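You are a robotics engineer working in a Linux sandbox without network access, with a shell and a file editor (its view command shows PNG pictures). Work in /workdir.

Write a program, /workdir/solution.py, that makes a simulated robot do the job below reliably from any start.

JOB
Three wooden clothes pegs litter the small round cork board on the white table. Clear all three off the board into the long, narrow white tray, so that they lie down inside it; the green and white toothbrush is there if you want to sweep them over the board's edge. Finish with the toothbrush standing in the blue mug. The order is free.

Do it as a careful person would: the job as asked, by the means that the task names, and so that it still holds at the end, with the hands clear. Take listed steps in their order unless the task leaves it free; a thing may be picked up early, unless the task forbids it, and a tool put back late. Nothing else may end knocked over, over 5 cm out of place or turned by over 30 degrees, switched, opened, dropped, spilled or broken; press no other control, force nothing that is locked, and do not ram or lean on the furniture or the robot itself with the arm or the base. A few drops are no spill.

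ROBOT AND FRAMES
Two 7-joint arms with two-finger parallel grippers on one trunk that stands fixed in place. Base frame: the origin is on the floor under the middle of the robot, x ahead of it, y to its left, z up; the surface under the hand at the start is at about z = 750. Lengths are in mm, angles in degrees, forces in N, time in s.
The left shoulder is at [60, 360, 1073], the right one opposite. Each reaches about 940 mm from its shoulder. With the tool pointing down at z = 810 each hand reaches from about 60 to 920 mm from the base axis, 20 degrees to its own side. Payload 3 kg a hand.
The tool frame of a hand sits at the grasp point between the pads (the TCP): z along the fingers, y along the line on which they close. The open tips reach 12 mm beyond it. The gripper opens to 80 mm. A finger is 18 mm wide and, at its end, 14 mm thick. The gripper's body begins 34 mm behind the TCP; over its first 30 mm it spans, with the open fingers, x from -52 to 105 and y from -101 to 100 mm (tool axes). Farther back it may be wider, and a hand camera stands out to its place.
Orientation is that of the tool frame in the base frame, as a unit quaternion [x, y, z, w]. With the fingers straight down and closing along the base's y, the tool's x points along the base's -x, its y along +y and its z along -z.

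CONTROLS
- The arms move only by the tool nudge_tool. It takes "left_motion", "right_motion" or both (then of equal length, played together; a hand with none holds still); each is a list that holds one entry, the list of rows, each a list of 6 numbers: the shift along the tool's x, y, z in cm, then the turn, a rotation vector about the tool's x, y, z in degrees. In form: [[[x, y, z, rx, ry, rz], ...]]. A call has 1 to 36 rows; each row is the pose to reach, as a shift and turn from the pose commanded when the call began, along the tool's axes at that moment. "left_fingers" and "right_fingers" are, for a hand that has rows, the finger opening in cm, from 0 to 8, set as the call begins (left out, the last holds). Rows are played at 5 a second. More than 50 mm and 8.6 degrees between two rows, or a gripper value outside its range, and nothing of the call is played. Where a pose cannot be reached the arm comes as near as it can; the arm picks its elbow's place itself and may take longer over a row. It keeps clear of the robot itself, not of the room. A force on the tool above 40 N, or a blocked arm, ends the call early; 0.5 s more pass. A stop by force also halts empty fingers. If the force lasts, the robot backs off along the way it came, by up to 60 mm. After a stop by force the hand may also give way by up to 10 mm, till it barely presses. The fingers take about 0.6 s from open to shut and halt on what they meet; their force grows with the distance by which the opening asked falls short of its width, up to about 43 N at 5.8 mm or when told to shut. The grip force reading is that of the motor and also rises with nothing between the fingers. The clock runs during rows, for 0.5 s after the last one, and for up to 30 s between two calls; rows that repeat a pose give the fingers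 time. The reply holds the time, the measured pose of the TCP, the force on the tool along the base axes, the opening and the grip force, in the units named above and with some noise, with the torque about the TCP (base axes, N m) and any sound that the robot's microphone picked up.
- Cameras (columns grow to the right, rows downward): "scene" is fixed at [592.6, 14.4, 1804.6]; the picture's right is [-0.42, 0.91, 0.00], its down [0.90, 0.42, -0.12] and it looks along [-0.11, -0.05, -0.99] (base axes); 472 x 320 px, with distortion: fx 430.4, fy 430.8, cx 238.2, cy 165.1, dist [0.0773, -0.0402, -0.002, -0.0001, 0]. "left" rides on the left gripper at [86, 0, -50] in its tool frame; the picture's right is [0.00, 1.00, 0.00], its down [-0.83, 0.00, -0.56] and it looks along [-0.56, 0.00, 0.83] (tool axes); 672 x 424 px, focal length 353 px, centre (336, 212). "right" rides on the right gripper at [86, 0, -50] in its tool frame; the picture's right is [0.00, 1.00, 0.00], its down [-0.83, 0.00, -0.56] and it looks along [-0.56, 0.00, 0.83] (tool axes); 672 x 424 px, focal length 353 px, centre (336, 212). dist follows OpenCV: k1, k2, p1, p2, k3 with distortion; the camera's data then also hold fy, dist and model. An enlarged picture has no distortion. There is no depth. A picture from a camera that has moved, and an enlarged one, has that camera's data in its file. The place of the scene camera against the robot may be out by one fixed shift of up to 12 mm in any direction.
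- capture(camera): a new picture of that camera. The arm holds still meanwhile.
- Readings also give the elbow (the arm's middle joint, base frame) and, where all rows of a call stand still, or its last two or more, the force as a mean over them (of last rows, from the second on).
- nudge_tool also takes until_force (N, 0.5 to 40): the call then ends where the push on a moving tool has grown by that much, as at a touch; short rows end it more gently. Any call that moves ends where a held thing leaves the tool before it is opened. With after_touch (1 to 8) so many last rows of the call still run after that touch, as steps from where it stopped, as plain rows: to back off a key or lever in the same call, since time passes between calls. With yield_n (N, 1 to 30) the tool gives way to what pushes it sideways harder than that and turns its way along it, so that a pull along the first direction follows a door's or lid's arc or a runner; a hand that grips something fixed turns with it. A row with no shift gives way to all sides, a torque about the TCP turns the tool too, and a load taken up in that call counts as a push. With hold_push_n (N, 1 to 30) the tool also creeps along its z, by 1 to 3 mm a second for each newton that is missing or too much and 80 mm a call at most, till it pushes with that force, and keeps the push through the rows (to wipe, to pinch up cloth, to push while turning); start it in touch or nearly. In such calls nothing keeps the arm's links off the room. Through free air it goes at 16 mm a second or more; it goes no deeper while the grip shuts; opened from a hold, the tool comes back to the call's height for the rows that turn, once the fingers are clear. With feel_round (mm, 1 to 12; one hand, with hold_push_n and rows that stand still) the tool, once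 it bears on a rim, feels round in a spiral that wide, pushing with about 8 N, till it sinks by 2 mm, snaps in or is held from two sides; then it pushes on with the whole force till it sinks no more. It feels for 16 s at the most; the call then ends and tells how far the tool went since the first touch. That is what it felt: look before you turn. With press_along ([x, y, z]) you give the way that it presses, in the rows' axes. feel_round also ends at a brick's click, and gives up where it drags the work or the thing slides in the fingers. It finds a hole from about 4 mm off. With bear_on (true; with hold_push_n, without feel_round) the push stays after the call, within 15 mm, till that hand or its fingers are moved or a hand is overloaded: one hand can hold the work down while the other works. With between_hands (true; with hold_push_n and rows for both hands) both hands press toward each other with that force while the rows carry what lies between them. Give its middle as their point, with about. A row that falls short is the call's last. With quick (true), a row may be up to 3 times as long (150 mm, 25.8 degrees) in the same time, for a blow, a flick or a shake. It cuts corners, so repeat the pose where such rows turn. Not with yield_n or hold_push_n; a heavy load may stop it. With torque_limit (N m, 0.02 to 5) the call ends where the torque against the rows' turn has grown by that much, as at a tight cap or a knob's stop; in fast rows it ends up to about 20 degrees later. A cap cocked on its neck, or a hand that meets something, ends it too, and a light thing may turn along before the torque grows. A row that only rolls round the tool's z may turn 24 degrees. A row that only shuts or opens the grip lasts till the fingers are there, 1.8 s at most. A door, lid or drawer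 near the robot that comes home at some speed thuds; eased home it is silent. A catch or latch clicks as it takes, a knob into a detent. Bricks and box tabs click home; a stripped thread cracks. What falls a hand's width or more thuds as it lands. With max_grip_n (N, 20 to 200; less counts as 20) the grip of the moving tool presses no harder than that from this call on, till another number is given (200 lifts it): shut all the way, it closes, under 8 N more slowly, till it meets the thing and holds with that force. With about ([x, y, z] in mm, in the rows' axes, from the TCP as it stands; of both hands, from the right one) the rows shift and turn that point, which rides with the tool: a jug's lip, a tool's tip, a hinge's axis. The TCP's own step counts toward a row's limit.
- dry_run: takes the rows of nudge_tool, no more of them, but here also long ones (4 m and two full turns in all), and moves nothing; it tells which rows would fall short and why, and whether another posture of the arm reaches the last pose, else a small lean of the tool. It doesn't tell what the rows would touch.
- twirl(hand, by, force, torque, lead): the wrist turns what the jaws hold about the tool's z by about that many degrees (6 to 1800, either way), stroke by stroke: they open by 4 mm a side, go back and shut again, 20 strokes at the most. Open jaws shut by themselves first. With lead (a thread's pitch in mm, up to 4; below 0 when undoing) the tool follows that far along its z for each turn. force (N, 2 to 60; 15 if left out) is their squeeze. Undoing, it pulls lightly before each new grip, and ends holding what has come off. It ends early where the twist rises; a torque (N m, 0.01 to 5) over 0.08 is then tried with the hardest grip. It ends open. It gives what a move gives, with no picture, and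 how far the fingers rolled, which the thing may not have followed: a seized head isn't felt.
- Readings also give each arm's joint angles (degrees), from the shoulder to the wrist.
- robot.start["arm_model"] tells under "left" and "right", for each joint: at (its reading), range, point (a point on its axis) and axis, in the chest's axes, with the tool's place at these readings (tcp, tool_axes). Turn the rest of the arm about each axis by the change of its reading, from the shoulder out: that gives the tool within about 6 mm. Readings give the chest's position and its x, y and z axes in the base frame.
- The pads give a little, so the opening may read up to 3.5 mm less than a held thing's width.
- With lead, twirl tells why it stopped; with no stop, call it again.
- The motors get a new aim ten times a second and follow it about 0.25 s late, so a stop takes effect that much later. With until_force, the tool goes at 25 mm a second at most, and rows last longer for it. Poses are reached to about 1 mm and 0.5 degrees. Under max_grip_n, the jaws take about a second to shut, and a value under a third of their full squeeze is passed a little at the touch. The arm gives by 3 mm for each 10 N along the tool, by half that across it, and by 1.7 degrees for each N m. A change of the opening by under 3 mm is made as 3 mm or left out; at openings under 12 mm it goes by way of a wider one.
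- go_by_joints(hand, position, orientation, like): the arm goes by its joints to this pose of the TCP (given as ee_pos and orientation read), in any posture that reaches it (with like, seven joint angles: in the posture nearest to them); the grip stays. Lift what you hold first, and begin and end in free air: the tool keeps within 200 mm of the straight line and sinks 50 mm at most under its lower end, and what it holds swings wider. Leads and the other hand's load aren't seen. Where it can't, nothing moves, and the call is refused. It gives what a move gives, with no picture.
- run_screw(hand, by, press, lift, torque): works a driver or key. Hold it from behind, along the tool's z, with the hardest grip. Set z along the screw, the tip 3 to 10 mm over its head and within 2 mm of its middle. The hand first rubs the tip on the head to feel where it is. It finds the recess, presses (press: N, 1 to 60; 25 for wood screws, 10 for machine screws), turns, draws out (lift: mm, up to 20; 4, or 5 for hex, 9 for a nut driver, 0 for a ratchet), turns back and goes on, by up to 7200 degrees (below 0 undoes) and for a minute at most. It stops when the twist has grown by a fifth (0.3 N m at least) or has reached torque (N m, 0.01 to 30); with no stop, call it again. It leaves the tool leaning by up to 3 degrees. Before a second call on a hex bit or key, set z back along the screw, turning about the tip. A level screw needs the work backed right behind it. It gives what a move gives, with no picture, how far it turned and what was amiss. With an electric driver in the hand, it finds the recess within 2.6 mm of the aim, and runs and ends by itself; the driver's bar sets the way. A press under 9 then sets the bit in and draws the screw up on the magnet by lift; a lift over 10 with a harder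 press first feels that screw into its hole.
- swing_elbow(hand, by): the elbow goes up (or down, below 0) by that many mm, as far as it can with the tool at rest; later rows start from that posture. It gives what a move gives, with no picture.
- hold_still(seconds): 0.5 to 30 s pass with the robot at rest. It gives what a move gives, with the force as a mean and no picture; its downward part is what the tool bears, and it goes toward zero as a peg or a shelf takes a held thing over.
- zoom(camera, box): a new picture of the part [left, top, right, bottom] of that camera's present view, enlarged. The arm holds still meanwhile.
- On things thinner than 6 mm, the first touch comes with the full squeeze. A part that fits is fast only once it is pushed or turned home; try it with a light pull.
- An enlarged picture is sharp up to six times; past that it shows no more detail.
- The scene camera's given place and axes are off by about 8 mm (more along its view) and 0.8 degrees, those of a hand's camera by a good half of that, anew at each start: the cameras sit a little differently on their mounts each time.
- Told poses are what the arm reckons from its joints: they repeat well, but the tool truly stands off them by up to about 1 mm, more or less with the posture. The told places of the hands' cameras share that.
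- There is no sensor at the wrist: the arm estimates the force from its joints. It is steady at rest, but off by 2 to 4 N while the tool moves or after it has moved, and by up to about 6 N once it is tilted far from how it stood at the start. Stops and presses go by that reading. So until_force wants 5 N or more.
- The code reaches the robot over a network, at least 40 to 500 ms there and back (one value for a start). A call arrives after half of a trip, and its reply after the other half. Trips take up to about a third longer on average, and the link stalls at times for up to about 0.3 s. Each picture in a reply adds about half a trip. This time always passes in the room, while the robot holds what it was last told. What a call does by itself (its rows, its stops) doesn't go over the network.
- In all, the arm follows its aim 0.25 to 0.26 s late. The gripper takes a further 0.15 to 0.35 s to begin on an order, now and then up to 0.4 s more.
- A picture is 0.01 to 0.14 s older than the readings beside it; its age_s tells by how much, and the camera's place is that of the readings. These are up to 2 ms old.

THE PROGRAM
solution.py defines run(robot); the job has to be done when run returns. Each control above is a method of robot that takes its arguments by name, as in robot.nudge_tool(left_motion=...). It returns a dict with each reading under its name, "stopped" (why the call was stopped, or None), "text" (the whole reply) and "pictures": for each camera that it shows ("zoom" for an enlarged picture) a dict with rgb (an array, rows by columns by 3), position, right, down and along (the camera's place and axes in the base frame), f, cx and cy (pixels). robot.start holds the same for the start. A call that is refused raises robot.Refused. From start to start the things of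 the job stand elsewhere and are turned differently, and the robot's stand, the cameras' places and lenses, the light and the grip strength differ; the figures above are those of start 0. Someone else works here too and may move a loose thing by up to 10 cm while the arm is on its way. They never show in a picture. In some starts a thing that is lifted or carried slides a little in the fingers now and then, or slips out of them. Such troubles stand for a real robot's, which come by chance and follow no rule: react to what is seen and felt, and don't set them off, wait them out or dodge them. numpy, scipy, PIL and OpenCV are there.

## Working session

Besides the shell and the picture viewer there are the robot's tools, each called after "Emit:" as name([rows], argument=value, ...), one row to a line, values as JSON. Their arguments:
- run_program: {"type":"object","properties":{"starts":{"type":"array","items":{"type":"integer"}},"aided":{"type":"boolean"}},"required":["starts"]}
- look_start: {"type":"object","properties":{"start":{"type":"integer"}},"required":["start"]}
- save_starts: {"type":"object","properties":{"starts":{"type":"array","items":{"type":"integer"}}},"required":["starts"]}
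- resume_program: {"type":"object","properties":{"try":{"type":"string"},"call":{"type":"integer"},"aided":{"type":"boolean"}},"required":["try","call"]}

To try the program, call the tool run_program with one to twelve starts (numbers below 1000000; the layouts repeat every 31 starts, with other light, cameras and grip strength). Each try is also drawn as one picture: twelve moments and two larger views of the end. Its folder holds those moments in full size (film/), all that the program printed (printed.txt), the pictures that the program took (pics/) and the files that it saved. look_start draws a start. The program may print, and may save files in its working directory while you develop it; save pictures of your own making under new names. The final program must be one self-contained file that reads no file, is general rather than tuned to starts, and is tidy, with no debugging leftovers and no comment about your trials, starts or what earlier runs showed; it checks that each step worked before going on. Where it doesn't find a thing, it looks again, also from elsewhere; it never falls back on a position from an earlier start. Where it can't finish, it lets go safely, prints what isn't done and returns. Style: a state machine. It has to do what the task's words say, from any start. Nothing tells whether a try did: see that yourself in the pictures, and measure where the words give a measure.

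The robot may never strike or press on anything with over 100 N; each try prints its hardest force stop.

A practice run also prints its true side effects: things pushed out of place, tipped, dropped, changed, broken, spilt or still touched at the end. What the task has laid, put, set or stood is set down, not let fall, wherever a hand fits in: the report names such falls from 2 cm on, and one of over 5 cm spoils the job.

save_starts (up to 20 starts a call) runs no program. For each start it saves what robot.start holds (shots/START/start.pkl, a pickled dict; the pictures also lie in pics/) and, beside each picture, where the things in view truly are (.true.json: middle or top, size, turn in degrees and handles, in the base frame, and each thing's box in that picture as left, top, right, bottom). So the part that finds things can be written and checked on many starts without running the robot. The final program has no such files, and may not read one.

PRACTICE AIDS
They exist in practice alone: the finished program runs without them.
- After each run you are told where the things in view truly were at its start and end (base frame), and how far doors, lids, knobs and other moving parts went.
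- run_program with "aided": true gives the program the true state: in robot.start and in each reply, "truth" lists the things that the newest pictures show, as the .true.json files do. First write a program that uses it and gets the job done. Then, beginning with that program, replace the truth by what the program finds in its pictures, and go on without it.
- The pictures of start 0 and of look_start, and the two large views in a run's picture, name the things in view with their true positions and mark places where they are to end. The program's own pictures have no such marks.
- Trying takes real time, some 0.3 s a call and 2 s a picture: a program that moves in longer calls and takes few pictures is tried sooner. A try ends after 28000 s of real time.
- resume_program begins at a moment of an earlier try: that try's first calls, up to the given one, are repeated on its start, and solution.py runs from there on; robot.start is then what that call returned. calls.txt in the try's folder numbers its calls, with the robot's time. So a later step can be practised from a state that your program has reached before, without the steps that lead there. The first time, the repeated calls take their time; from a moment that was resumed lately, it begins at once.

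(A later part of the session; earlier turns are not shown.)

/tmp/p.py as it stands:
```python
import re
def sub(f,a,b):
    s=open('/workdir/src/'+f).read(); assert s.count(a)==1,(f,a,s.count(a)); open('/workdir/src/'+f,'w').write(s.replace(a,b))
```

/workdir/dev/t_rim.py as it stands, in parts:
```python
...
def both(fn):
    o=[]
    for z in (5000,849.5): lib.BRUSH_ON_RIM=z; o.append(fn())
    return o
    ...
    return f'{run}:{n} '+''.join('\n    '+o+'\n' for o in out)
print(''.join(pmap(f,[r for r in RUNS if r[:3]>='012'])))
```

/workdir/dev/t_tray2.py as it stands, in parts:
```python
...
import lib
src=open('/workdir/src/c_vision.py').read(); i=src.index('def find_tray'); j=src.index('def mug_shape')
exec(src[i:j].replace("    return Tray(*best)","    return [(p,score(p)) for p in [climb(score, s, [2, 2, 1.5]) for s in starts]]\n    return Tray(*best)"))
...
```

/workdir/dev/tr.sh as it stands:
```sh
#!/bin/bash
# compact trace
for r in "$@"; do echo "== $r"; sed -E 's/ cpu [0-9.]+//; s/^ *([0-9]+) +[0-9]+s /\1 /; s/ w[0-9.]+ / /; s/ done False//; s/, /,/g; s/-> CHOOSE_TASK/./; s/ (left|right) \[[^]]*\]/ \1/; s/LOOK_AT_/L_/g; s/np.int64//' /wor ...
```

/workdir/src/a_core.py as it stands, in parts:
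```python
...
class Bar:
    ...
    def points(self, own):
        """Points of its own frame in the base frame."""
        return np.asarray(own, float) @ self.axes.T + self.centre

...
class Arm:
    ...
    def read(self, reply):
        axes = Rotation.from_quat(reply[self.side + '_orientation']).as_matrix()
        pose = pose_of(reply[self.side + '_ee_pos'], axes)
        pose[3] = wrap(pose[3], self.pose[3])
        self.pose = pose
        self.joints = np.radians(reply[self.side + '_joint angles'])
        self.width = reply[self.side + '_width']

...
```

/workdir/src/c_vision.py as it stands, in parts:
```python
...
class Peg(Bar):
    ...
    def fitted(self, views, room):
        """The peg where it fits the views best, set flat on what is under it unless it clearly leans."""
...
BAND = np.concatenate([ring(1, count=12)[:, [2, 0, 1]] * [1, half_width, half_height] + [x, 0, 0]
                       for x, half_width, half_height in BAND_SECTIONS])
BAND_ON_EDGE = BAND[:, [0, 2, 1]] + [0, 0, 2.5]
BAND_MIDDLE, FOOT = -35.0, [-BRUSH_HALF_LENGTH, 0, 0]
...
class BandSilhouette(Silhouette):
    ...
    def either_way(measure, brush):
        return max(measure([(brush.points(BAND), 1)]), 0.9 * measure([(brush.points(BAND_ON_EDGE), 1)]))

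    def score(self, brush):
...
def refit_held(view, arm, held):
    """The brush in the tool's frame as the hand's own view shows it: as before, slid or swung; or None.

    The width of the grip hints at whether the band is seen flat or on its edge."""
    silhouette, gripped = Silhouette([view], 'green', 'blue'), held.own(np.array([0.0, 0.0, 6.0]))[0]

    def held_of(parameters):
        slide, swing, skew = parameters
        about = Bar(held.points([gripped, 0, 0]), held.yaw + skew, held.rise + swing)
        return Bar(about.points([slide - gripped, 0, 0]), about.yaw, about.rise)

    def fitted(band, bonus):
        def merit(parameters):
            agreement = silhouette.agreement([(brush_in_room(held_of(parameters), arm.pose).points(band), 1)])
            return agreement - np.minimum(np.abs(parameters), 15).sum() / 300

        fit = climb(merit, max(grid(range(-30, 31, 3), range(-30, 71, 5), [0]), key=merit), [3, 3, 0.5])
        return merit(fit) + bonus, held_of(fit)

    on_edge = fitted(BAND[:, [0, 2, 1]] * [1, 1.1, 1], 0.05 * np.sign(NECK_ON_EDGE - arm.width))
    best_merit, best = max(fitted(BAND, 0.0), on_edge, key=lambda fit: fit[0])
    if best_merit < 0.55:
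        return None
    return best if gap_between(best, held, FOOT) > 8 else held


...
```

Emit:
run_program(starts=[70,71,72,73,74,75,76,77,78,79,80,159])

```text
start 70: the program ran to its end; ended at 284 s after 156 calls; force stops 0; side effects: none; picture: runs/022_start70/film.png
truly, at the start (base frame, mm): clothes peg middle [626.0, 44.0, 784.0], turned 94.0 degrees; drip tray middle [596.0, 128.0, 761.0], turned 95.0 degrees; clothes peg middle [570.0, 40.0, 784.0], turned 94.0 degrees; clothes peg middle [598.0, 42.0, 784.0], turned 94.0 degrees; old toothbrush middle [309.0, -191.0, 758.0], turned 88.0 degrees; mug middle [667.0, -103.0, 797.0], turned 44.0 degrees; spray bottle trigger middle [580.0, -264.0, 975.0], turned to -0.0 degrees (shut 0.0, open 20.0); spray bottle middle [615.0, -276.0, 885.0], turned -20.0 degrees; blue cold water paddle middle [850.0, 348.0, 950.0], turned to -0.0 degrees (shut 0.0, open 20.0); measuring jug middle [620.0, -432.0, 822.0], turned -90.0 degrees; coaster middle [593.0, 39.0, 776.0], turned 94.0 degrees; red hot water paddle middle [854.0, 450.0, 950.0], turned to -0.0 degrees (shut 0.0, open 20.0); dry dropping middle [711.0, 328.0, 752.0], turned -35.0 degrees; dispenser plug middle [770.0, -625.0, 930.0], turned 180.0 degrees; water dispenser middle [990.0, 397.0, 942.0], turned -92.0 degrees
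truly, at the end (base frame, mm): clothes peg middle [611.0, 141.0, 758.0], turned -81.0 degrees; drip tray middle [598.0, 127.0, 761.0], turned 95.0 degrees; clothes peg middle [577.0, 150.0, 758.0], turned 96.0 degrees; clothes peg middle [598.0, 151.0, 759.0], turned 99.0 degrees; old toothbrush middle [671.0, -127.0, 837.0], turned -30.0 degrees; mug middle [667.0, -103.0, 797.0], turned 44.0 degrees; spray bottle trigger middle [580.0, -264.0, 975.0], turned to -0.0 degrees (shut 0.0, open 20.0); spray bottle middle [615.0, -276.0, 885.0], turned -20.0 degrees; measuring jug middle [620.0, -432.0, 822.0], turned -90.0 degrees; blue cold water paddle middle [850.0, 348.0, 950.0], turned to -0.0 degrees (shut 0.0, open 20.0); red hot water paddle middle [854.0, 450.0, 950.0], turned to -0.0 degrees (shut 0.0, open 20.0)
truly, parts that move: spray bottle trigger turns from 0 (shut) to 20 (open) degrees: -0 at the start, -0 to -0 on the way, -0 at the end; blue cold water paddle turns from 0 (shut) to 20 (open) degrees: -0 at the start, -0 to -0 on the way, -0 at the end; red hot water paddle turns from 0 (shut) to 20 (open) degrees: -0 at the start, -0 to -0 on the way, -0 at the end

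start 71: the program ran to its end; ended at 230 s after 120 calls; force stops 0; side effects: none; picture: runs/022_start71/film.png
truly, at the start (base frame, mm): clothes peg middle [587.0, 103.0, 784.0], turned -130.0 degrees; drip tray middle [550.0, 22.0, 761.0], turned -129.0 degrees; clothes peg middle [630.0, 68.0, 784.0], turned -130.0 degrees; clothes peg middle [608.0, 85.0, 784.0], turned -130.0 degrees; old toothbrush middle [374.0, -208.0, 758.0], turned 172.0 degrees; mug middle [629.0, -198.0, 797.0], turned 115.0 degrees; spray bottle middle [487.0, -420.0, 885.0], turned -20.0 degrees; coaster middle [614.0, 83.0, 776.0], turned -130.0 degrees; measuring jug middle [492.0, -575.0, 822.0], turned -90.0 degrees; blue cold water paddle middle [850.0, 298.0, 950.0], turned to -0.0 degrees (shut 0.0, open 20.0); red hot water paddle middle [854.0, 400.0, 950.0], turned to -0.0 degrees (shut 0.0, open 20.0)
truly, at the end (base frame, mm): clothes peg middle [529.0, 20.0, 758.0], turned -126.0 degrees; drip tray middle [550.0, 21.0, 761.0], turned -129.0 degrees; clothes peg middle [550.0, -7.0, 758.0], turned -128.0 degrees; clothes peg middle [532.0, -3.0, 758.0], turned -127.0 degrees; old toothbrush middle [642.0, -195.0, 838.0], turned 76.0 degrees; mug middle [629.0, -198.0, 797.0], turned 115.0 degrees; spray bottle trigger middle [452.0, -408.0, 975.0], turned to -0.0 degrees (shut 0.0, open 20.0); spray bottle middle [487.0, -420.0, 885.0], turned -20.0 degrees; measuring jug middle [492.0, -575.0, 822.0], turned -90.0 degrees
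truly, parts that move: blue cold water paddle turns from 0 (shut) to 20 (open) degrees: -0 at the start, -0 to -0 on the way, -0 at the end; red hot water paddle turns from 0 (shut) to 20 (open) degrees: -0 at the start, -0 to -0 on the way, -0 at the end; spray bottle trigger turns from 0 (shut) to 20 (open) degrees: -0 at the start, -0 to -0 on the way, -0 at the end

start 72: the program ran to its end; ended at 186 s after 120 calls; force stops 0; side effects: none; picture: runs/022_start72/film.png
truly, at the start (base frame, mm): clothes peg middle [682.0, 180.0, 784.0], turned -177.0 degrees; drip tray middle [597.0, 151.0, 761.0], turned -176.0 degrees; clothes peg middle [685.0, 124.0, 784.0], turned -177.0 degrees; clothes peg middle [683.0, 152.0, 784.0], turned -177.0 degrees; old toothbrush middle [321.0, -69.0, 758.0], turned 86.0 degrees; mug middle [594.0, -135.0, 797.0], turned 165.0 degrees; spray bottle middle [573.0, -370.0, 885.0], turned -20.0 degrees; coaster middle [686.0, 146.0, 776.0], turned -177.0 degrees
truly, at the end (base frame, mm): clothes peg middle [581.0, 163.0, 758.0], turned -176.0 degrees; drip tray middle [596.0, 151.0, 761.0], turned -176.0 degrees; clothes peg middle [576.0, 131.0, 758.0], turned -176.0 degrees; clothes peg middle [574.0, 148.0, 758.0], turned -176.0 degrees; old toothbrush middle [614.0, -120.0, 838.0], turned 77.0 degrees; mug middle [594.0, -135.0, 797.0], turned 165.0 degrees; spray bottle trigger middle [538.0, -358.0, 975.0], turned to -0.0 degrees (shut 0.0, open 20.0); spray bottle middle [573.0, -370.0, 885.0], turned -20.0 degrees; measuring jug middle [577.0, -525.0, 822.0], turned -90.0 degrees
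truly, parts that move: red hot water paddle turns from 0 (shut) to 20 (open) degrees: -0 at the start, -0 to -0 on the way, -0 at the end; blue cold water paddle turns from 0 (shut) to 20 (open) degrees: -0 at the start, -0 to -0 on the way, -0 at the end; spray bottle trigger turns from 0 (shut) to 20 (open) degrees: -0 at the start, -0 to -0 on the way, -0 at the end

start 73: the program ran to its end; ended at 300 s after 161 calls; force stops 0; side effects: none; picture: runs/022_start73/film.png
truly, at the start (base frame, mm): clothes peg middle [614.0, 109.0, 784.0], turned -115.0 degrees; drip tray middle [598.0, 20.0, 761.0], turned -114.0 degrees; clothes peg middle [665.0, 85.0, 784.0], turned -115.0 degrees; clothes peg middle [639.0, 97.0, 784.0], turned -115.0 degrees; old toothbrush middle [507.0, -347.0, 758.0], turned 64.0 degrees; mug middle [657.0, -207.0, 797.0], turned -112.0 degrees; spray bottle trigger middle [630.0, -350.0, 975.0], turned to -0.0 degrees (shut 0.0, open 20.0); spray bottle middle [665.0, -362.0, 885.0], turned -20.0 degrees; blue cold water paddle middle [900.0, 298.0, 950.0], turned to -0.0 degrees (shut 0.0, open 20.0); coaster middle [646.0, 96.0, 776.0], turned -115.0 degrees; red hot water paddle middle [904.0, 400.0, 950.0], turned to -0.0 degrees (shut 0.0, open 20.0); measuring jug middle [670.0, -517.0, 822.0], turned -90.0 degrees
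truly, at the end (base frame, mm): clothes peg middle [579.0, 13.0, 758.0], turned -113.0 degrees; drip tray middle [597.0, 19.0, 761.0], turned -114.0 degrees; clothes peg middle [605.0, -8.0, 758.0], turned -114.0 degrees; clothes peg middle [589.0, -1.0, 758.0], turned -115.0 degrees; old toothbrush middle [680.0, -202.0, 838.0], turned -29.0 degrees; mug middle [657.0, -207.0, 797.0], turned -112.0 degrees; spray bottle trigger middle [630.0, -350.0, 975.0], turned to -0.0 degrees (shut 0.0, open 20.0); spray bottle middle [665.0, -362.0, 885.0], turned -20.0 degrees; measuring jug middle [670.0, -517.0, 822.0], turned -90.0 degrees
truly, parts that move: spray bottle trigger turns from 0 (shut) to 20 (open) degrees: -0 at the start, -0 to -0 on the way, -0 at the end; blue cold water paddle turns from 0 (shut) to 20 (open) degrees: -0 at the start, -0 to -0 on the way, -0 at the end; red hot water paddle turns from 0 (shut) to 20 (open) degrees: -0 at the start, -0 to -0 on the way, -0 at the end

start 74: the program ran to its end; ended at 381 s after 226 calls; force stops 0; side effects: none; picture: runs/022_start74/film.png
truly, at the start (base frame, mm): clothes peg middle [486.0, 104.0, 784.0], turned -16.0 degrees; drip tray middle [576.0, 102.0, 761.0], turned -15.0 degrees; clothes peg middle [502.0, 158.0, 784.0], turned -16.0 degrees; clothes peg middle [494.0, 131.0, 784.0], turned -16.0 degrees; old toothbrush middle [447.0, -310.0, 758.0], turned -93.0 degrees; mug middle [670.0, -218.0, 797.0], turned 84.0 degrees; spray bottle trigger middle [641.0, -358.0, 975.0], turned to -0.0 degrees (shut 0.0, open 20.0); blue cold water paddle middle [850.0, 348.0, 950.0], turned to -0.0 degrees (shut 0.0, open 20.0); spray bottle middle [676.0,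 -370.0, 885.0], turned -20.0 degrees; red hot water paddle middle [854.0, 450.0, 950.0], turned to -0.0 degrees (shut 0.0, open 20.0); dry dropping middle [711.0, 328.0, 752.0], turned -35.0 degrees; coaster middle [493.0, 137.0, 776.0], turned -16.0 degrees; water dispenser middle [990.0, 397.0, 942.0], turned -92.0 degrees; measuring jug middle [681.0, -525.0, 822.0], turned -90.0 degrees
truly, at the end (base frame, mm): clothes peg middle [587.0, 82.0, 758.0], turned -13.0 degrees; drip tray middle [577.0, 101.0, 761.0], turned -16.0 degrees; clothes peg middle [610.0, 110.0, 758.0], turned -15.0 degrees; clothes peg middle [599.0, 96.0, 758.0], turned -17.0 degrees; old toothbrush middle [682.0, -250.0, 837.0], turned -45.0 degrees; mug middle [670.0, -218.0, 797.0], turned 84.0 degrees; spray bottle trigger middle [641.0, -358.0, 975.0], turned to -0.0 degrees (shut 0.0, open 20.0); spray bottle middle [676.0, -370.0, 885.0], turned -20.0 degrees; blue cold water paddle middle [850.0, 348.0, 950.0], turned to -0.0 degrees (shut 0.0, open 20.0)
truly, parts that move: spray bottle trigger turns from 0 (shut) to 20 (open) degrees: -0 at the start, -0 to -0 on the way, -0 at the end; blue cold water paddle turns from 0 (shut) to 20 (open) degrees: -0 at the start, -0 to -0 on the way, -0 at the end; red hot water paddle turns from 0 (shut) to 20 (open) degrees: -0 at the start, -0 to -0 on the way, -0 at the end

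start 75: the program ran to its end; ended at 218 s after 120 calls; force stops 0; side effects: none; picture: runs/022_start75/film.png
truly, at the start (base frame, mm): clothes peg middle [556.0, -86.0, 784.0], turned 30.0 degrees; drip tray middle [619.0, -22.0, 761.0], turned 31.0 degrees; clothes peg middle [528.0, -37.0, 784.0], turned 30.0 degrees; clothes peg middle [542.0, -62.0, 784.0], turned 30.0 degrees; old toothbrush middle [423.0, -339.0, 758.0], turned 137.0 degrees; mug middle [565.0, -188.0, 797.0], turned -157.0 degrees; spray bottle trigger middle [580.0, -370.0, 975.0], turned to -0.0 degrees (shut 0.0, open 20.0); spray bottle middle [615.0, -382.0, 885.0], turned -20.0 degrees; coaster middle [537.0, -58.0, 776.0], turned 30.0 degrees; measuring jug middle [620.0, -537.0, 822.0], turned -90.0 degrees
truly, at the end (base frame, mm): clothes peg middle [638.0, -9.0, 758.0], turned 32.0 degrees; drip tray middle [621.0, -22.0, 761.0], turned 31.0 degrees; clothes peg middle [634.0, 8.0, 758.0], turned 31.0 degrees; clothes peg middle [640.0, -25.0, 758.0], turned 31.0 degrees; old toothbrush middle [591.0, -163.0, 838.0], turned 61.0 degrees; mug middle [565.0, -188.0, 797.0], turned -157.0 degrees; spray bottle trigger middle [580.0, -370.0, 975.0], turned to -0.0 degrees (shut 0.0, open 20.0); spray bottle middle [615.0, -382.0, 885.0], turned -20.0 degrees; measuring jug middle [620.0, -537.0, 822.0], turned -90.0 degrees; blue cold water paddle middle [850.0, 298.0, 950.0], turned to -0.0 degrees (shut 0.0, open 20.0); red hot water paddle middle [854.0, 400.0, 950.0], turned to -0.0 degrees (shut 0.0, open 20.0)
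truly, parts that move: spray bottle trigger turns from 0 (shut) to 20 (open) degrees: -0 at the start, -0 to -0 on the way, -0 at the end; red hot water paddle turns from 0 (shut) to 20 (open) degrees: -0 at the start, -0 to -0 on the way, -0 at the end; blue cold water paddle turns from 0 (shut) to 20 (open) degrees: -0 at the start, -0 to -0 on the way, -0 at the end

start 76: the program ran to its end; ended at 207 s after 120 calls; force stops 0; side effects: none; picture: runs/022_start76/film.png
truly, at the start (base frame, mm): clothes peg middle [667.0, -24.0, 784.0], turned 92.0 degrees; drip tray middle [640.0, 61.0, 761.0], turned 93.0 degrees; clothes peg middle [611.0, -26.0, 784.0], turned 92.0 degrees; clothes peg middle [639.0, -25.0, 784.0], turned 92.0 degrees; old toothbrush middle [455.0, -310.0, 758.0], turned -112.0 degrees; mug middle [662.0, -219.0, 797.0], turned -143.0 degrees; spray bottle trigger middle [618.0, -358.0, 975.0], turned to -0.0 degrees (shut 0.0, open 20.0); spray bottle middle [653.0, -370.0, 885.0], turned -20.0 degrees; coaster middle [633.0, -28.0, 776.0], turned 91.0 degrees; measuring jug middle [657.0, -525.0, 822.0], turned -90.0 degrees; dispenser plug middle [770.0, -625.0, 930.0], turned 180.0 degrees
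truly, at the end (base frame, mm): clothes peg middle [652.0, 77.0, 758.0], turned 93.0 degrees; drip tray middle [640.0, 61.0, 761.0], turned 93.0 degrees; clothes peg middle [620.0, 84.0, 758.0], turned 94.0 degrees; clothes peg middle [637.0, 85.0, 758.0], turned 93.0 degrees; old toothbrush middle [656.0, -203.0, 837.0], turned 167.0 degrees; mug middle [662.0, -219.0, 797.0], turned -142.0 degrees; spray bottle trigger middle [618.0, -358.0, 975.0], turned to -0.0 degrees (shut 0.0, open 20.0); spray bottle middle [653.0, -370.0, 885.0], turned -20.0 degrees; blue cold water paddle middle [850.0, 348.0, 950.0], turned to -0.0 degrees (shut 0.0, open 20.0); measuring jug middle [657.0, -525.0, 822.0], turned -90.0 degrees
truly, parts that move: spray bottle trigger turns from 0 (shut) to 20 (open) degrees: -0 at the start, -0 to -0 on the way, -0 at the end; red hot water paddle turns from 0 (shut) to 20 (open) degrees: -0 at the start, -0 to -0 on the way, -0 at the end; blue cold water paddle turns from 0 (shut) to 20 (open) degrees: -0 at the start, -0 to -0 on the way, -0 at the end

start 77: the program ran to its end; ended at 242 s after 144 calls; force stops 0; side effects: none; picture: runs/022_start77/film.png
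truly, at the start (base frame, mm): clothes peg middle [576.0, 294.0, 784.0], turned -91.0 degrees; drip tray middle [599.0, 207.0, 761.0], turned -90.0 degrees; clothes peg middle [632.0, 294.0, 784.0], turned -91.0 degrees; clothes peg middle [604.0, 294.0, 784.0], turned -91.0 degrees; old toothbrush middle [684.0, -28.0, 758.0], turned -14.0 degrees; mug middle [734.0, 96.0, 797.0], turned 19.0 degrees; spray bottle trigger middle [630.0, -199.0, 975.0], turned to -0.0 degrees (shut 0.0, open 20.0); coaster middle [610.0, 296.0, 776.0], turned -91.0 degrees; spray bottle middle [665.0, -211.0, 885.0], turned -20.0 degrees
truly, at the end (base frame, mm): clothes peg middle [586.0, 192.0, 758.0], turned -90.0 degrees; drip tray middle [598.0, 207.0, 761.0], turned -90.0 degrees; clothes peg middle [618.0, 183.0, 758.0], turned -90.0 degrees; clothes peg middle [602.0, 184.0, 758.0], turned -90.0 degrees; old toothbrush middle [722.0, 71.0, 838.0], turned -74.0 degrees; mug middle [734.0, 96.0, 797.0], turned 19.0 degrees; spray bottle trigger middle [630.0, -199.0, 975.0], turned to -0.0 degrees (shut 0.0, open 20.0); spray bottle middle [665.0, -211.0, 885.0], turned -20.0 degrees; measuring jug middle [670.0, -367.0, 822.0], turned -90.0 degrees; coaster middle [610.0, 296.0, 776.0], turned -91.0 degrees
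truly, parts that move: spray bottle trigger turns from 0 (shut) to 20 (open) degrees: -0 at the start, -0 to -0 on the way, -0 at the end; blue cold water paddle turns from 0 (shut) to 20 (open) degrees: -0 at the start, -0 to -0 on the way, -0 at the end; red hot water paddle turns from 0 (shut) to 20 (open) degrees: -0 at the start, -0 to -0 on the way, -0 at the end

start 78: the program ran to its end; ended at 271 s after 148 calls; force stops 0; side effects: none; picture: runs/022_start78/film.png
truly, at the start (base frame, mm): clothes peg middle [714.0, 74.0, 784.0], turned 132.0 degrees; drip tray middle [638.0, 122.0, 761.0], turned 133.0 degrees; clothes peg middle [672.0, 36.0, 784.0], turned 132.0 degrees; clothes peg middle [693.0, 55.0, 784.0], turned 132.0 degrees; old toothbrush middle [338.0, -333.0, 758.0], turned -78.0 degrees; mug middle [655.0, -351.0, 797.0], turned -175.0 degrees; spray bottle trigger middle [478.0, -358.0, 975.0], turned to -0.0 degrees (shut 0.0, open 20.0); spray bottle middle [513.0, -370.0, 885.0], turned -20.0 degrees; measuring jug middle [517.0, -525.0, 822.0], turned -90.0 degrees; blue cold water paddle middle [850.0, 348.0, 950.0], turned to -0.0 degrees (shut 0.0, open 20.0); coaster middle [690.0, 49.0, 776.0], turned 132.0 degrees
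truly, at the end (base frame, mm): clothes peg middle [631.0, 148.0, 758.0], turned 137.0 degrees; drip tray middle [638.0, 122.0, 761.0], turned 133.0 degrees; clothes peg middle [610.0, 123.0, 758.0], turned 133.0 degrees; clothes peg middle [622.0, 134.0, 758.0], turned 133.0 degrees; old toothbrush middle [663.0, -332.0, 838.0], turned 120.0 degrees; mug middle [655.0, -351.0, 797.0], turned -175.0 degrees; spray bottle trigger middle [478.0, -358.0, 975.0], turned to -0.0 degrees (shut 0.0, open 20.0); spray bottle middle [513.0, -370.0, 885.0], turned -20.0 degrees; measuring jug middle [517.0, -525.0, 822.0], turned -90.0 degrees
truly, parts that move: spray bottle trigger turns from 0 (shut) to 20 (open) degrees: -0 at the start, -0 to -0 on the way, -0 at the end; blue cold water paddle turns from 0 (shut) to 20 (open) degrees: -0 at the start, -0 to -0 on the way, -0 at the end; red hot water paddle turns from 0 (shut) to 20 (open) degrees: -0 at the start, -0 to -0 on the way, -0 at the end

start 79: the program ran to its end; ended at 276 s after 148 calls; force stops 0; side effects: none; picture: runs/022_start79/film.png
truly, at the start (base frame, mm): clothes peg middle [578.0, -145.0, 784.0], turned 45.0 degrees; drip tray middle [623.0, -67.0, 761.0], turned 46.0 degrees; clothes peg middle [539.0, -105.0, 784.0], turned 45.0 degrees; clothes peg middle [559.0, -125.0, 784.0], turned 45.0 degrees; old toothbrush middle [372.0, -289.0, 758.0], turned -28.0 degrees; mug middle [701.0, 99.0, 797.0], turned 6.0 degrees; spray bottle trigger middle [580.0, -289.0, 975.0], turned to -0.0 degrees (shut 0.0, open 20.0); spray bottle middle [615.0, -301.0, 885.0], turned -20.0 degrees; measuring jug middle [620.0, -456.0, 822.0], turned -90.0 degrees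; dispenser plug middle [770.0, -625.0, 930.0], turned 180.0 degrees; coaster middle [553.0, -122.0, 776.0], turned 44.0 degrees
truly, at the end (base frame, mm): clothes peg middle [642.0, -60.0, 758.0], turned 47.0 degrees; drip tray middle [622.0, -66.0, 761.0], turned 46.0 degrees; clothes peg middle [626.0, -36.0, 758.0], turned 44.0 degrees; clothes peg middle [639.0, -44.0, 758.0], turned 46.0 degrees; old toothbrush middle [686.0, 117.0, 837.0], turned 87.0 degrees; mug middle [701.0, 99.0, 797.0], turned 6.0 degrees; spray bottle trigger middle [580.0, -289.0, 975.0], turned to -0.0 degrees (shut 0.0, open 20.0); spray bottle middle [615.0, -301.0, 885.0], turned -20.0 degrees; measuring jug middle [620.0, -456.0, 822.0], turned -90.0 degrees
truly, parts that move: spray bottle trigger turns from 0 (shut) to 20 (open) degrees: -0 at the start, -0 to -0 on the way, -0 at the end; red hot water paddle turns from 0 (shut) to 20 (open) degrees: -0 at the start, -0 to -0 on the way, -0 at the end; blue cold water paddle turns from 0 (shut) to 20 (open) degrees: -0 at the start, -0 to -0 on the way, -0 at the end

start 80: the program ran to its end; ended at 232 s after 123 calls; force stops 0; side effects: none; picture: runs/022_start80/film.png
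truly, at the start (base frame, mm): clothes peg middle [471.0, 102.0, 784.0], turned -18.0 degrees; drip tray middle [561.0, 98.0, 761.0], turned -17.0 degrees; clothes peg middle [488.0, 156.0, 784.0], turned -18.0 degrees; clothes peg middle [480.0, 129.0, 784.0], turned -18.0 degrees; old toothbrush middle [532.0, -237.0, 758.0], turned -168.0 degrees; mug middle [708.0, -188.0, 797.0], turned -90.0 degrees; spray bottle trigger middle [608.0, -358.0, 975.0], turned to -0.0 degrees (shut 0.0, open 20.0); blue cold water paddle middle [800.0, 348.0, 950.0], turned to -0.0 degrees (shut 0.0, open 20.0); spray bottle middle [643.0, -370.0, 885.0], turned -20.0 degrees; coaster middle [479.0, 135.0, 776.0], turned -18.0 degrees; red hot water paddle middle [804.0, 451.0, 950.0], turned to -0.0 degrees (shut 0.0, open 20.0); measuring jug middle [648.0, -525.0, 822.0], turned -90.0 degrees
truly, at the end (base frame, mm): clothes peg middle [570.0, 80.0, 758.0], turned -14.0 degrees; drip tray middle [561.0, 98.0, 761.0], turned -17.0 degrees; clothes peg middle [591.0, 109.0, 758.0], turned -16.0 degrees; clothes peg middle [582.0, 93.0, 758.0], turned -16.0 degrees; old toothbrush middle [715.0, -189.0, 838.0], turned -72.0 degrees; mug middle [708.0, -188.0, 797.0], turned -90.0 degrees; spray bottle trigger middle [608.0, -358.0, 975.0], turned to -0.0 degrees (shut 0.0, open 20.0); spray bottle middle [643.0, -370.0, 885.0], turned -20.0 degrees; measuring jug middle [648.0, -525.0, 822.0], turned -90.0 degrees; dispenser plug middle [720.0, -625.0, 930.0], turned 180.0 degrees
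truly, parts that move: spray bottle trigger turns from 0 (shut) to 20 (open) degrees: -0 at the start, -0 to -0 on the way, -0 at the end; blue cold water paddle turns from 0 (shut) to 20 (open) degrees: -0 at the start, -0 to -0 on the way, -0 at the end; red hot water paddle turns from 0 (shut) to 20 (open) degrees: -0 at the start, -0 to -0 on the way, -0 at the end

start 159: the program ran to its end; ended at 237 s after 140 calls; force stops 0; side effects: none; picture: runs/022_start159/film.png
truly, at the start (base frame, mm): clothes peg middle [562.0, -49.0, 784.0], turned 27.0 degrees; drip tray middle [628.0, 12.0, 761.0], turned 28.0 degrees; clothes peg middle [536.0, 1.0, 784.0], turned 27.0 degrees; clothes peg middle [549.0, -24.0, 784.0], turned 27.0 degrees; old toothbrush middle [472.0, -400.0, 758.0], turned 45.0 degrees; mug middle [599.0, -208.0, 797.0], turned -25.0 degrees; spray bottle trigger middle [610.0, -408.0, 975.0], turned to -0.0 degrees (shut 0.0, open 20.0); blue cold water paddle middle [850.0, 298.0, 950.0], turned to -0.0 degrees (shut 0.0, open 20.0); spray bottle middle [645.0, -420.0, 885.0], turned -20.0 degrees; red hot water paddle middle [854.0, 401.0, 950.0], turned to -0.0 degrees (shut 0.0, open 20.0); measuring jug middle [649.0, -575.0, 822.0], turned -90.0 degrees; coaster middle [544.0, -20.0, 776.0], turned 27.0 degrees
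truly, at the end (base frame, mm): clothes peg middle [650.0, 10.0, 758.0], turned 30.0 degrees; drip tray middle [628.0, 12.0, 761.0], turned 28.0 degrees; clothes peg middle [638.0, 40.0, 758.0], turned 29.0 degrees; clothes peg middle [649.0, 27.0, 758.0], turned 28.0 degrees; old toothbrush middle [587.0, -180.0, 837.0], turned 77.0 degrees; mug middle [599.0, -208.0, 797.0], turned -25.0 degrees; spray bottle trigger middle [610.0, -408.0, 975.0], turned to -0.0 degrees (shut 0.0, open 20.0); spray bottle middle [645.0, -420.0, 885.0], turned -20.0 degrees; blue cold water paddle middle [850.0, 298.0, 950.0], turned to -0.0 degrees (shut 0.0, open 20.0); red hot water paddle middle [854.0, 401.0, 950.0], turned to -0.0 degrees (shut 0.0, open 20.0)
truly, parts that move: spray bottle trigger turns from 0 (shut) to 20 (open) degrees: -0 at the start, -0 to -0 on the way, -0 at the end; blue cold water paddle turns from 0 (shut) to 20 (open) degrees: -0 at the start, -0 to -0 on the way, -0 at the end; red hot water paddle turns from 0 (shut) to 20 (open) degrees: -0 at the start, -0 to -0 on the way, -0 at the end
```

```bash
cd /workdir; N=40 dev/tr.sh 022_start70 022_start74 | cut -c1-150; grep -c "" runs/022_*/trace.txt | tr '\n' ' '; grep -h '!!' runs/022_*/trace.txt | cut -c1-170; grep "PICK_PEG -> CHOOSE\|PICK_BRUSH -> CHOOSE\|STAND_BRUSH -> LOOK\|CARRY_BRUSH -> [LC]" runs/022_*/trace.txt | cut -c6-120
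```

```text
== 022_start70
20 L_PEGS -> PICK_PEG left tray [595,126,95] 0[-85,-23,784,-1,0] 0[-85,5,784,-1,0] 0[-85,33,784,-1,0] (90,0,0,0) fall 0
40 L_PEGS -> PICK_PEG left tray [595,126,95] 0[25,18,758,0,0] 0[-86,-21,784,-1,0] 0[-85,7,784,-1,0] (90,0,0,0) fall 0
59 L_PEGS -> PICK_PEG left tray [595,126,95] 0[25,0,758,0,0] 0[25,18,758,0,0] 0[-86,-21,784,-1,0] (90,0,0,-15) fall 5
79 L_PEGS . left tray [597,125,95] 0[26,19,758,0,0] 1[24,-1,759,3,0] 0[13,-14,758,-176,0]
86 L_BRUSH -> CHOOSE_GRASP right brush [309,-191,754,88,0]
93 CHOOSE_GRASP -> PICK_BRUSH right plan_brush ([310,-167,766,88,28,0],[24,0,11],38,[0,0])
  !! call 103 L_MUG stopped in row 4 (right hand): the held thing left the tool; the commanded pose is now the measured one [391.6,-141.7,834.0] [0.6,
106 CHECK_MUG . right brush [397,-164,754,104,0]
112 L_PEGS . left tray [596,124,95] 0[26,18,758,0,0] 1[24,-2,759,4,0] 0[14,-15,758,-176,0]
119 L_BRUSH -> CHOOSE_GRASP right brush [356,-173,754,95,0]
126 CHOOSE_GRASP -> PICK_BRUSH right plan_brush ([354,-149,766,95,28,0],[24,0,11],38,[0,0])
135 L_MUG -> CARRY_BRUSH right mug [654,-116,46] held [16,0,21,-28]
149 CHECK_MUG . right brush [665,-125,845,-46,74] done True
== 022_start74
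20 L_PEGS -> PICK_PEG left tray [576,101,345] 0[-85,35,784,-1,0] 0[-86,7,784,-1,0] 0[-87,-21,784,-1,0] (90,0,0,0) fall 0
40 L_PEGS -> PICK_PEG left tray [576,101,345] 0[30,17,758,0,0] 0[-86,7,784,-2,0] 0[-87,-20,784,-1,0] (90,0,0,0) fall 0
59 L_PEGS -> PICK_PEG left tray [577,101,346] 0[22,1,758,-2,0] 0[30,17,758,0,0] 0[-87,-20,784,-2,0] (90,0,0,15) fall 5
78 L_PEGS . left tray [577,99,345] 0[23,2,758,-1,0] 0[30,17,758,0,0] 0[15,-15,758,2,0]
84 L_BRUSH -> CHOOSE_GRASP right brush [447,-311,754,-93,0]
91 CHOOSE_GRASP -> PICK_BRUSH right plan_brush ([446,-335,766,-93,28,0],[24,0,11],38,[0,0])
91 PICK_BRUSH . right 
97 L_BRUSH . right brush [354,-292,754,-81,0]
103 L_BRUSH -> CHOOSE_GRASP right brush [354,-293,754,-81,0]
109 CHOOSE_GRASP -> PICK_BRUSH right plan_brush ([357,-317,766,-81,28,0],[24,0,11],38,[0,0])
  !! call 119 L_MUG stopped in row 20 (right hand): the held thing left the tool; the commanded pose is now the measured one [487.6,-241.9,882.7] [-0.
122 CHECK_MUG . right brush [472,-257,754,44,0]
128 L_PEGS . left tray [577,100,345] 0[22,1,758,-1,0] 0[29,17,758,0,0] 0[15,-16,758,2,0]
135 L_BRUSH -> CHOOSE_GRASP right brush [460,-260,754,32,0]
142 CHOOSE_GRASP -> PICK_BRUSH right plan_brush ([480,-248,766,32,28,0],[24,0,11],38,[0,0])
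  !! call 152 L_MUG stopped in row 6 (right hand): the held thing left the tool; the commanded pose is now the measured one [559.7,-210.6,868.0] [-1.0
155 CHECK_MUG . right brush [526,-223,754,11,0]
161 L_PEGS . left tray [577,100,345] 0[22,1,758,-2,0] 0[29,17,758,0,0] 0[15,-16,758,2,0]
168 L_BRUSH -> CHOOSE_GRASP right brush [528,-222,754,12,0]
175 CHOOSE_GRASP -> PICK_BRUSH right plan_shift ([518,-224,763,12,0,0],[-10,0,8],38,[0,0])
185 LAY_BRUSH . right brush [442,-80,754,0,0]
191 L_BRUSH -> CHOOSE_GRASP right brush [441,-81,754,0,0]
197 CHOOSE_GRASP -> PICK_BRUSH right plan_brush ([465,-81,766,0,28,0],[24,0,11],38,[0,0])
206 L_MUG -> CARRY_BRUSH right mug [667,-236,444] held [16,0,21,-28]
219 CHECK_MUG . right brush [677,-249,843,-60,73] done True
runs/022_start159/trace.txt:23 runs/022_start70/trace.txt:26 runs/022_start71/trace.txt:19 runs/022_start72/trace.txt:19 runs/022_start73/trace.txt:27 runs/022_start74/trace.txt:41 runs/022_start75/trace.txt:19 runs/022_start76/trace.txt:19 runs/022_start77/trace.txt:23 runs/022_start78/trace.txt:23 runs/022_start79/trace.txt:23 runs/022_start80/trace.txt:19   !! call 103 LOOK_AT_MUG stopped in row 4 (right hand): the held thing left the tool; the commanded pose is now the measured one [391.6, -141.7, 834.0] [0.6, -0.4, 1.3] 
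  !! call 119 LOOK_AT_MUG stopped in row 20 (right hand): the held thing left the tool; the commanded pose is now the measured one [487.6, -241.9, 882.7] [-0.4, -1.7, -1.
  !! call 152 LOOK_AT_MUG stopped in row 6 (right hand): the held thing left the tool; the commanded pose is now the measured one [559.7, -210.6, 868.0] [-1.0, -0.6, -3.3
022_start73/trace.txt: 92   165s PICK_BRUSH -> CHOOSE_TASK right [505, -357, 868, 64, 0, 0] w37.7 cpu 0.1 
022_start74/trace.txt: 91   147s PICK_BRUSH -> CHOOSE_TASK right [445, -334, 872, -93, 28, 0] w38.1 cpu 0.1 
022_start79/trace.txt: 97   176s PICK_BRUSH -> CHOOSE_TASK right [394, -300, 871, -28, 28, 0] w37.5 cpu 0.1 
```

```bash
cd /workdir/dev; cat > /tmp/e6.py <<'E'
exec(open('/tmp/p.py').read())
sub('c_vision.py','BAND_ON_EDGE = BAND[:, [0, 2, 1]] + [0, 0, 2.5]','BAND_ON_EDGE = BAND[:, [0, 2, 1]] * [1, 1.1, 1]')
sub('c_vision.py','''        return max(measure([(brush.points(BAND), 1)]), 0.9 * measure([(brush.points(BAND_ON_EDGE), 1)]))
''','''        flat, on_edge = brush.points(BAND), brush.points(BAND_ON_EDGE + [0, 0, 2.5])
        return max(measure([(flat, 1)]), 0.9 * measure([(on_edge, 1)]))
''')
sub('c_vision.py','fitted(BAND[:, [0, 2, 1]] * [1, 1.1, 1], 0.05','fitted(BAND_ON_EDGE, 0.05')
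E
python /tmp/e6.py; sed -e 's/for z in (5000,849.5): lib.BRUSH_ON_RIM=z;/for z in (1,1.1): lib.BAND_ON_EDGE=lib.BAND[:,[0,2,1]]*[1,z,1];/' -e "s/r\[:3\]>='012'/r[:3] in('013','020','021','022')/" t_rim.py > t_edge.py; time python t_edge.py | grep -v '^$' | cut -c1-170
```

```text
013_start101:11 
    find 333 [568, 55, 781, 79, -6] [568, 54, 778, 79, -10] true ([565.0, 51.0, 785.0], [[561.0, 13.0, 787.0]])
    find 422 [643, -119, 823, 193, 52] [642, -120, 827, 193, 53] true ([671.0, -126.0, 837.0], [[655.0, -116.0, 804.0]])
013_start105:9 
    find 217 [611, 79, 778, -75, 7] [612, 84, 774, -75, 9] true ([616.0, 72.0, 773.0], [[605.0, 108.0, 778.0]])
013_start110:31 
    find 116 [612, 71, 768, -54, 13] [574, 126, 754, 123, 0] true ([612.0, 71.0, 771.0], [[590.0, 101.0, 762.0]])
    find 244 [659, -55, 762, 40, 8] [658, -55, 763, 41, 10] true ([659.0, -51.0, 764.0], [[629.0, -75.0, 763.0]])
013_start116:11 
    find 229 [371, 23, 754, 204, 0] [444, 42, 754, -28, 0] true ([444.0, 40.0, 758.0], [[410.0, 57.0, 754.0]])
013_start93:10 
    find 368 [619, 113, 792, 199, 11] [618, 116, 788, 196, 7] true ([617.0, 119.0, 781.0], [[654.0, 126.0, 777.0]])
    find 426 [586, -98, 832, 69, 65] [586, -98, 832, 72, 64] true ([587.0, -97.0, 838.0], [[580.0, -115.0, 804.0]])
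013_start95:16 
    find 373 [569, -145, 847, 170, 86] None true ([567.0, -142.0, 848.0], [[575.0, -147.0, 811.0]])
013_start97:10 
    find 242 [668, 15, 851, 44, 72] [667, 14, 849, 42, 75] true ([694.0, 57.0, 775.0], [[670.0, 28.0, 767.0]])
    find 254 [690, 60, 775, 57, 17] [692, 60, 772, 56, 13] true ([694.0, 57.0, 775.0], [[670.0, 28.0, 767.0]])
    find 285 [579, -214, 826, 63, 108] [580, -215, 832, 72, 108] true ([577.0, -220.0, 838.0], [[585.0, -203.0, 805.0]])
013_start98:32 020_start21:12 
    survey [410, -175, 754, 109, 0] [409, -173, 754, 110, 0]
    find 297 [689, -47, 843, 92, 71] [690, -45, 839, 94, 70] true ([692.0, -40.0, 835.0], [[691.0, -63.0, 805.0]])
020_start26:21 
    find 67 [523, -152, 754, -89, 0] [522, -82, 754, 92, 0] true ([525.0, -84.0, 757.0], [[522.0, -122.0, 758.0]])
    find 109 [375, 2, 754, 180, 0] [446, 2, 754, 1, 0] true ([446.0, -2.0, 757.0], [[408.0, 2.0, 758.0]])
    find 123 [446, 2, 754, 1, 0] [375, 2, 754, 180, 0] true ([446.0, -2.0, 757.0], [[408.0, 2.0, 758.0]])
    find 185 [441, -41, 754, -1, 0] [371, -40, 754, 179, 0] true ([441.0, -46.0, 757.0], [[403.0, -41.0, 758.0]])
021_start124:9 021_start125:7 021_start127:16 
    find 129 [611, 134, 768, -33, -18] [555, 168, 792, 156, 32] true ([611.0, 130.0, 777.0], [[580.0, 152.0, 781.0]])
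021_start128:9 
    find 191 [656, 6, 784, -10, 4] [656, 7, 783, -7, 0] true ([656.0, 8.0, 783.0], [[618.0, 11.0, 781.0]])
    find 260 [583, -188, 852, -135, 90] [582, -191, 852, -129, 93] true ([587.0, -180.0, 838.0], [[582.0, -198.0, 804.0]])
021_start130:8 
    find 235 [600, -30, 835, 116, 66] [627, 10, 754, 83, 0] true ([604.0, -26.0, 837.0], [[606.0, -45.0, 804.0]])
021_start133:8 
    find 196 [536, -15, 783, -2, 14] [537, -15, 783, 1, 12] true ([537.0, -11.0, 781.0], [[500.0, -19.0, 777.0]])
021_start136:9 
    survey [446, -313, 754, -91, 0] [447, -243, 754, 90, 0]
    find 259 [650, -244, 838, -152, 64] [654, -243, 830, -156, 65] true ([651.0, -247.0, 838.0], [[667.0, -238.0, 804.0]])
021_start139:16 
    find 416 [713, 107, 829, 119, 67] [716, 109, 825, 109, 65] true ([714.0, 110.0, 838.0], [[715.0, 91.0, 804.0]])
021_start142:6 
    find 208 [695, -176, 831, 211, 53] [695, -178, 830, 213, 51] true ([717.0, -152.0, 838.0], [[709.0, -169.0, 804.0]])
021_start145:9 
    survey [411, -174, 754, 109, 0] [410, -174, 754, 111, 0]
021_start150:10 
    find 219 [770, 115, 779, 170, 17] [770, 114, 779, 173, 19] true ([763.0, 122.0, 781.0], [[797.0, 114.0, 767.0]])
021_start153:7 022_start159:3 
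    find 139 [595, -152, 754, 74, 0] [575, -226, 754, -106, 0] true []
022_start70:4 022_start71:2 022_start72:2 022_start73:4 022_start74:8 022_start75:2 
    find 119 [589, -166, 837, 243, 112] [589, -167, 822, 236, 108] true []
022_start76:2 022_start77:3 022_start78:3 022_start79:3 
    find 147 [681, 111, 835, 144, 71] [680, 112, 840, 135, 71] true []
022_start80:2 
    find 122 [709, -186, 840, -94, 72] [709, -187, 841, -87, 70] true []
real	2m5.842s
user	4m2.551s
sys	0m3.404s
```

```bash
cd /workdir && ls && cat /tmp/p.py && cat /tmp/e6.py && grep -n "BAND_ON_EDGE" -r src/ && cat dev/build.sh
```

```text
__pycache__
dev
pics
runs
shots
solution.py
src
start0
view
import re
def sub(f,a,b):
    s=open('/workdir/src/'+f).read(); assert s.count(a)==1,(f,a,s.count(a)); open('/workdir/src/'+f,'w').write(s.replace(a,b))
exec(open('/tmp/p.py').read())
sub('c_vision.py','BAND_ON_EDGE = BAND[:, [0, 2, 1]] + [0, 0, 2.5]','BAND_ON_EDGE = BAND[:, [0, 2, 1]] * [1, 1.1, 1]')
sub('c_vision.py','''        return max(measure([(brush.points(BAND), 1)]), 0.9 * measure([(brush.points(BAND_ON_EDGE), 1)]))
''','''        flat, on_edge = brush.points(BAND), brush.points(BAND_ON_EDGE + [0, 0, 2.5])
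        return max(measure([(flat, 1)]), 0.9 * measure([(on_edge, 1)]))
''')
sub('c_vision.py','fitted(BAND[:, [0, 2, 1]] * [1, 1.1, 1], 0.05','fitted(BAND_ON_EDGE, 0.05')
src/c_vision.py:323:BAND_ON_EDGE = BAND[:, [0, 2, 1]] * [1, 1.1, 1]
src/c_vision.py:336:        flat, on_edge = brush.points(BAND), brush.points(BAND_ON_EDGE + [0, 0, 2.5])
src/c_vision.py:477:    on_edge = fitted(BAND_ON_EDGE, 0.05 * np.sign(NECK_ON_EDGE - arm.width))
#!/bin/bash
cd /workdir
case $1 in
inject) cat src/*.py dev/logger.py dev/inject.py > solution.py; echo "$2" >> solution.py;;
log) cat src/*.py dev/logger.py > solution.py;;
final) cat src/*.py > solution.py;;
esac
python -m py_compile solution.py && wc -l solution.py
```

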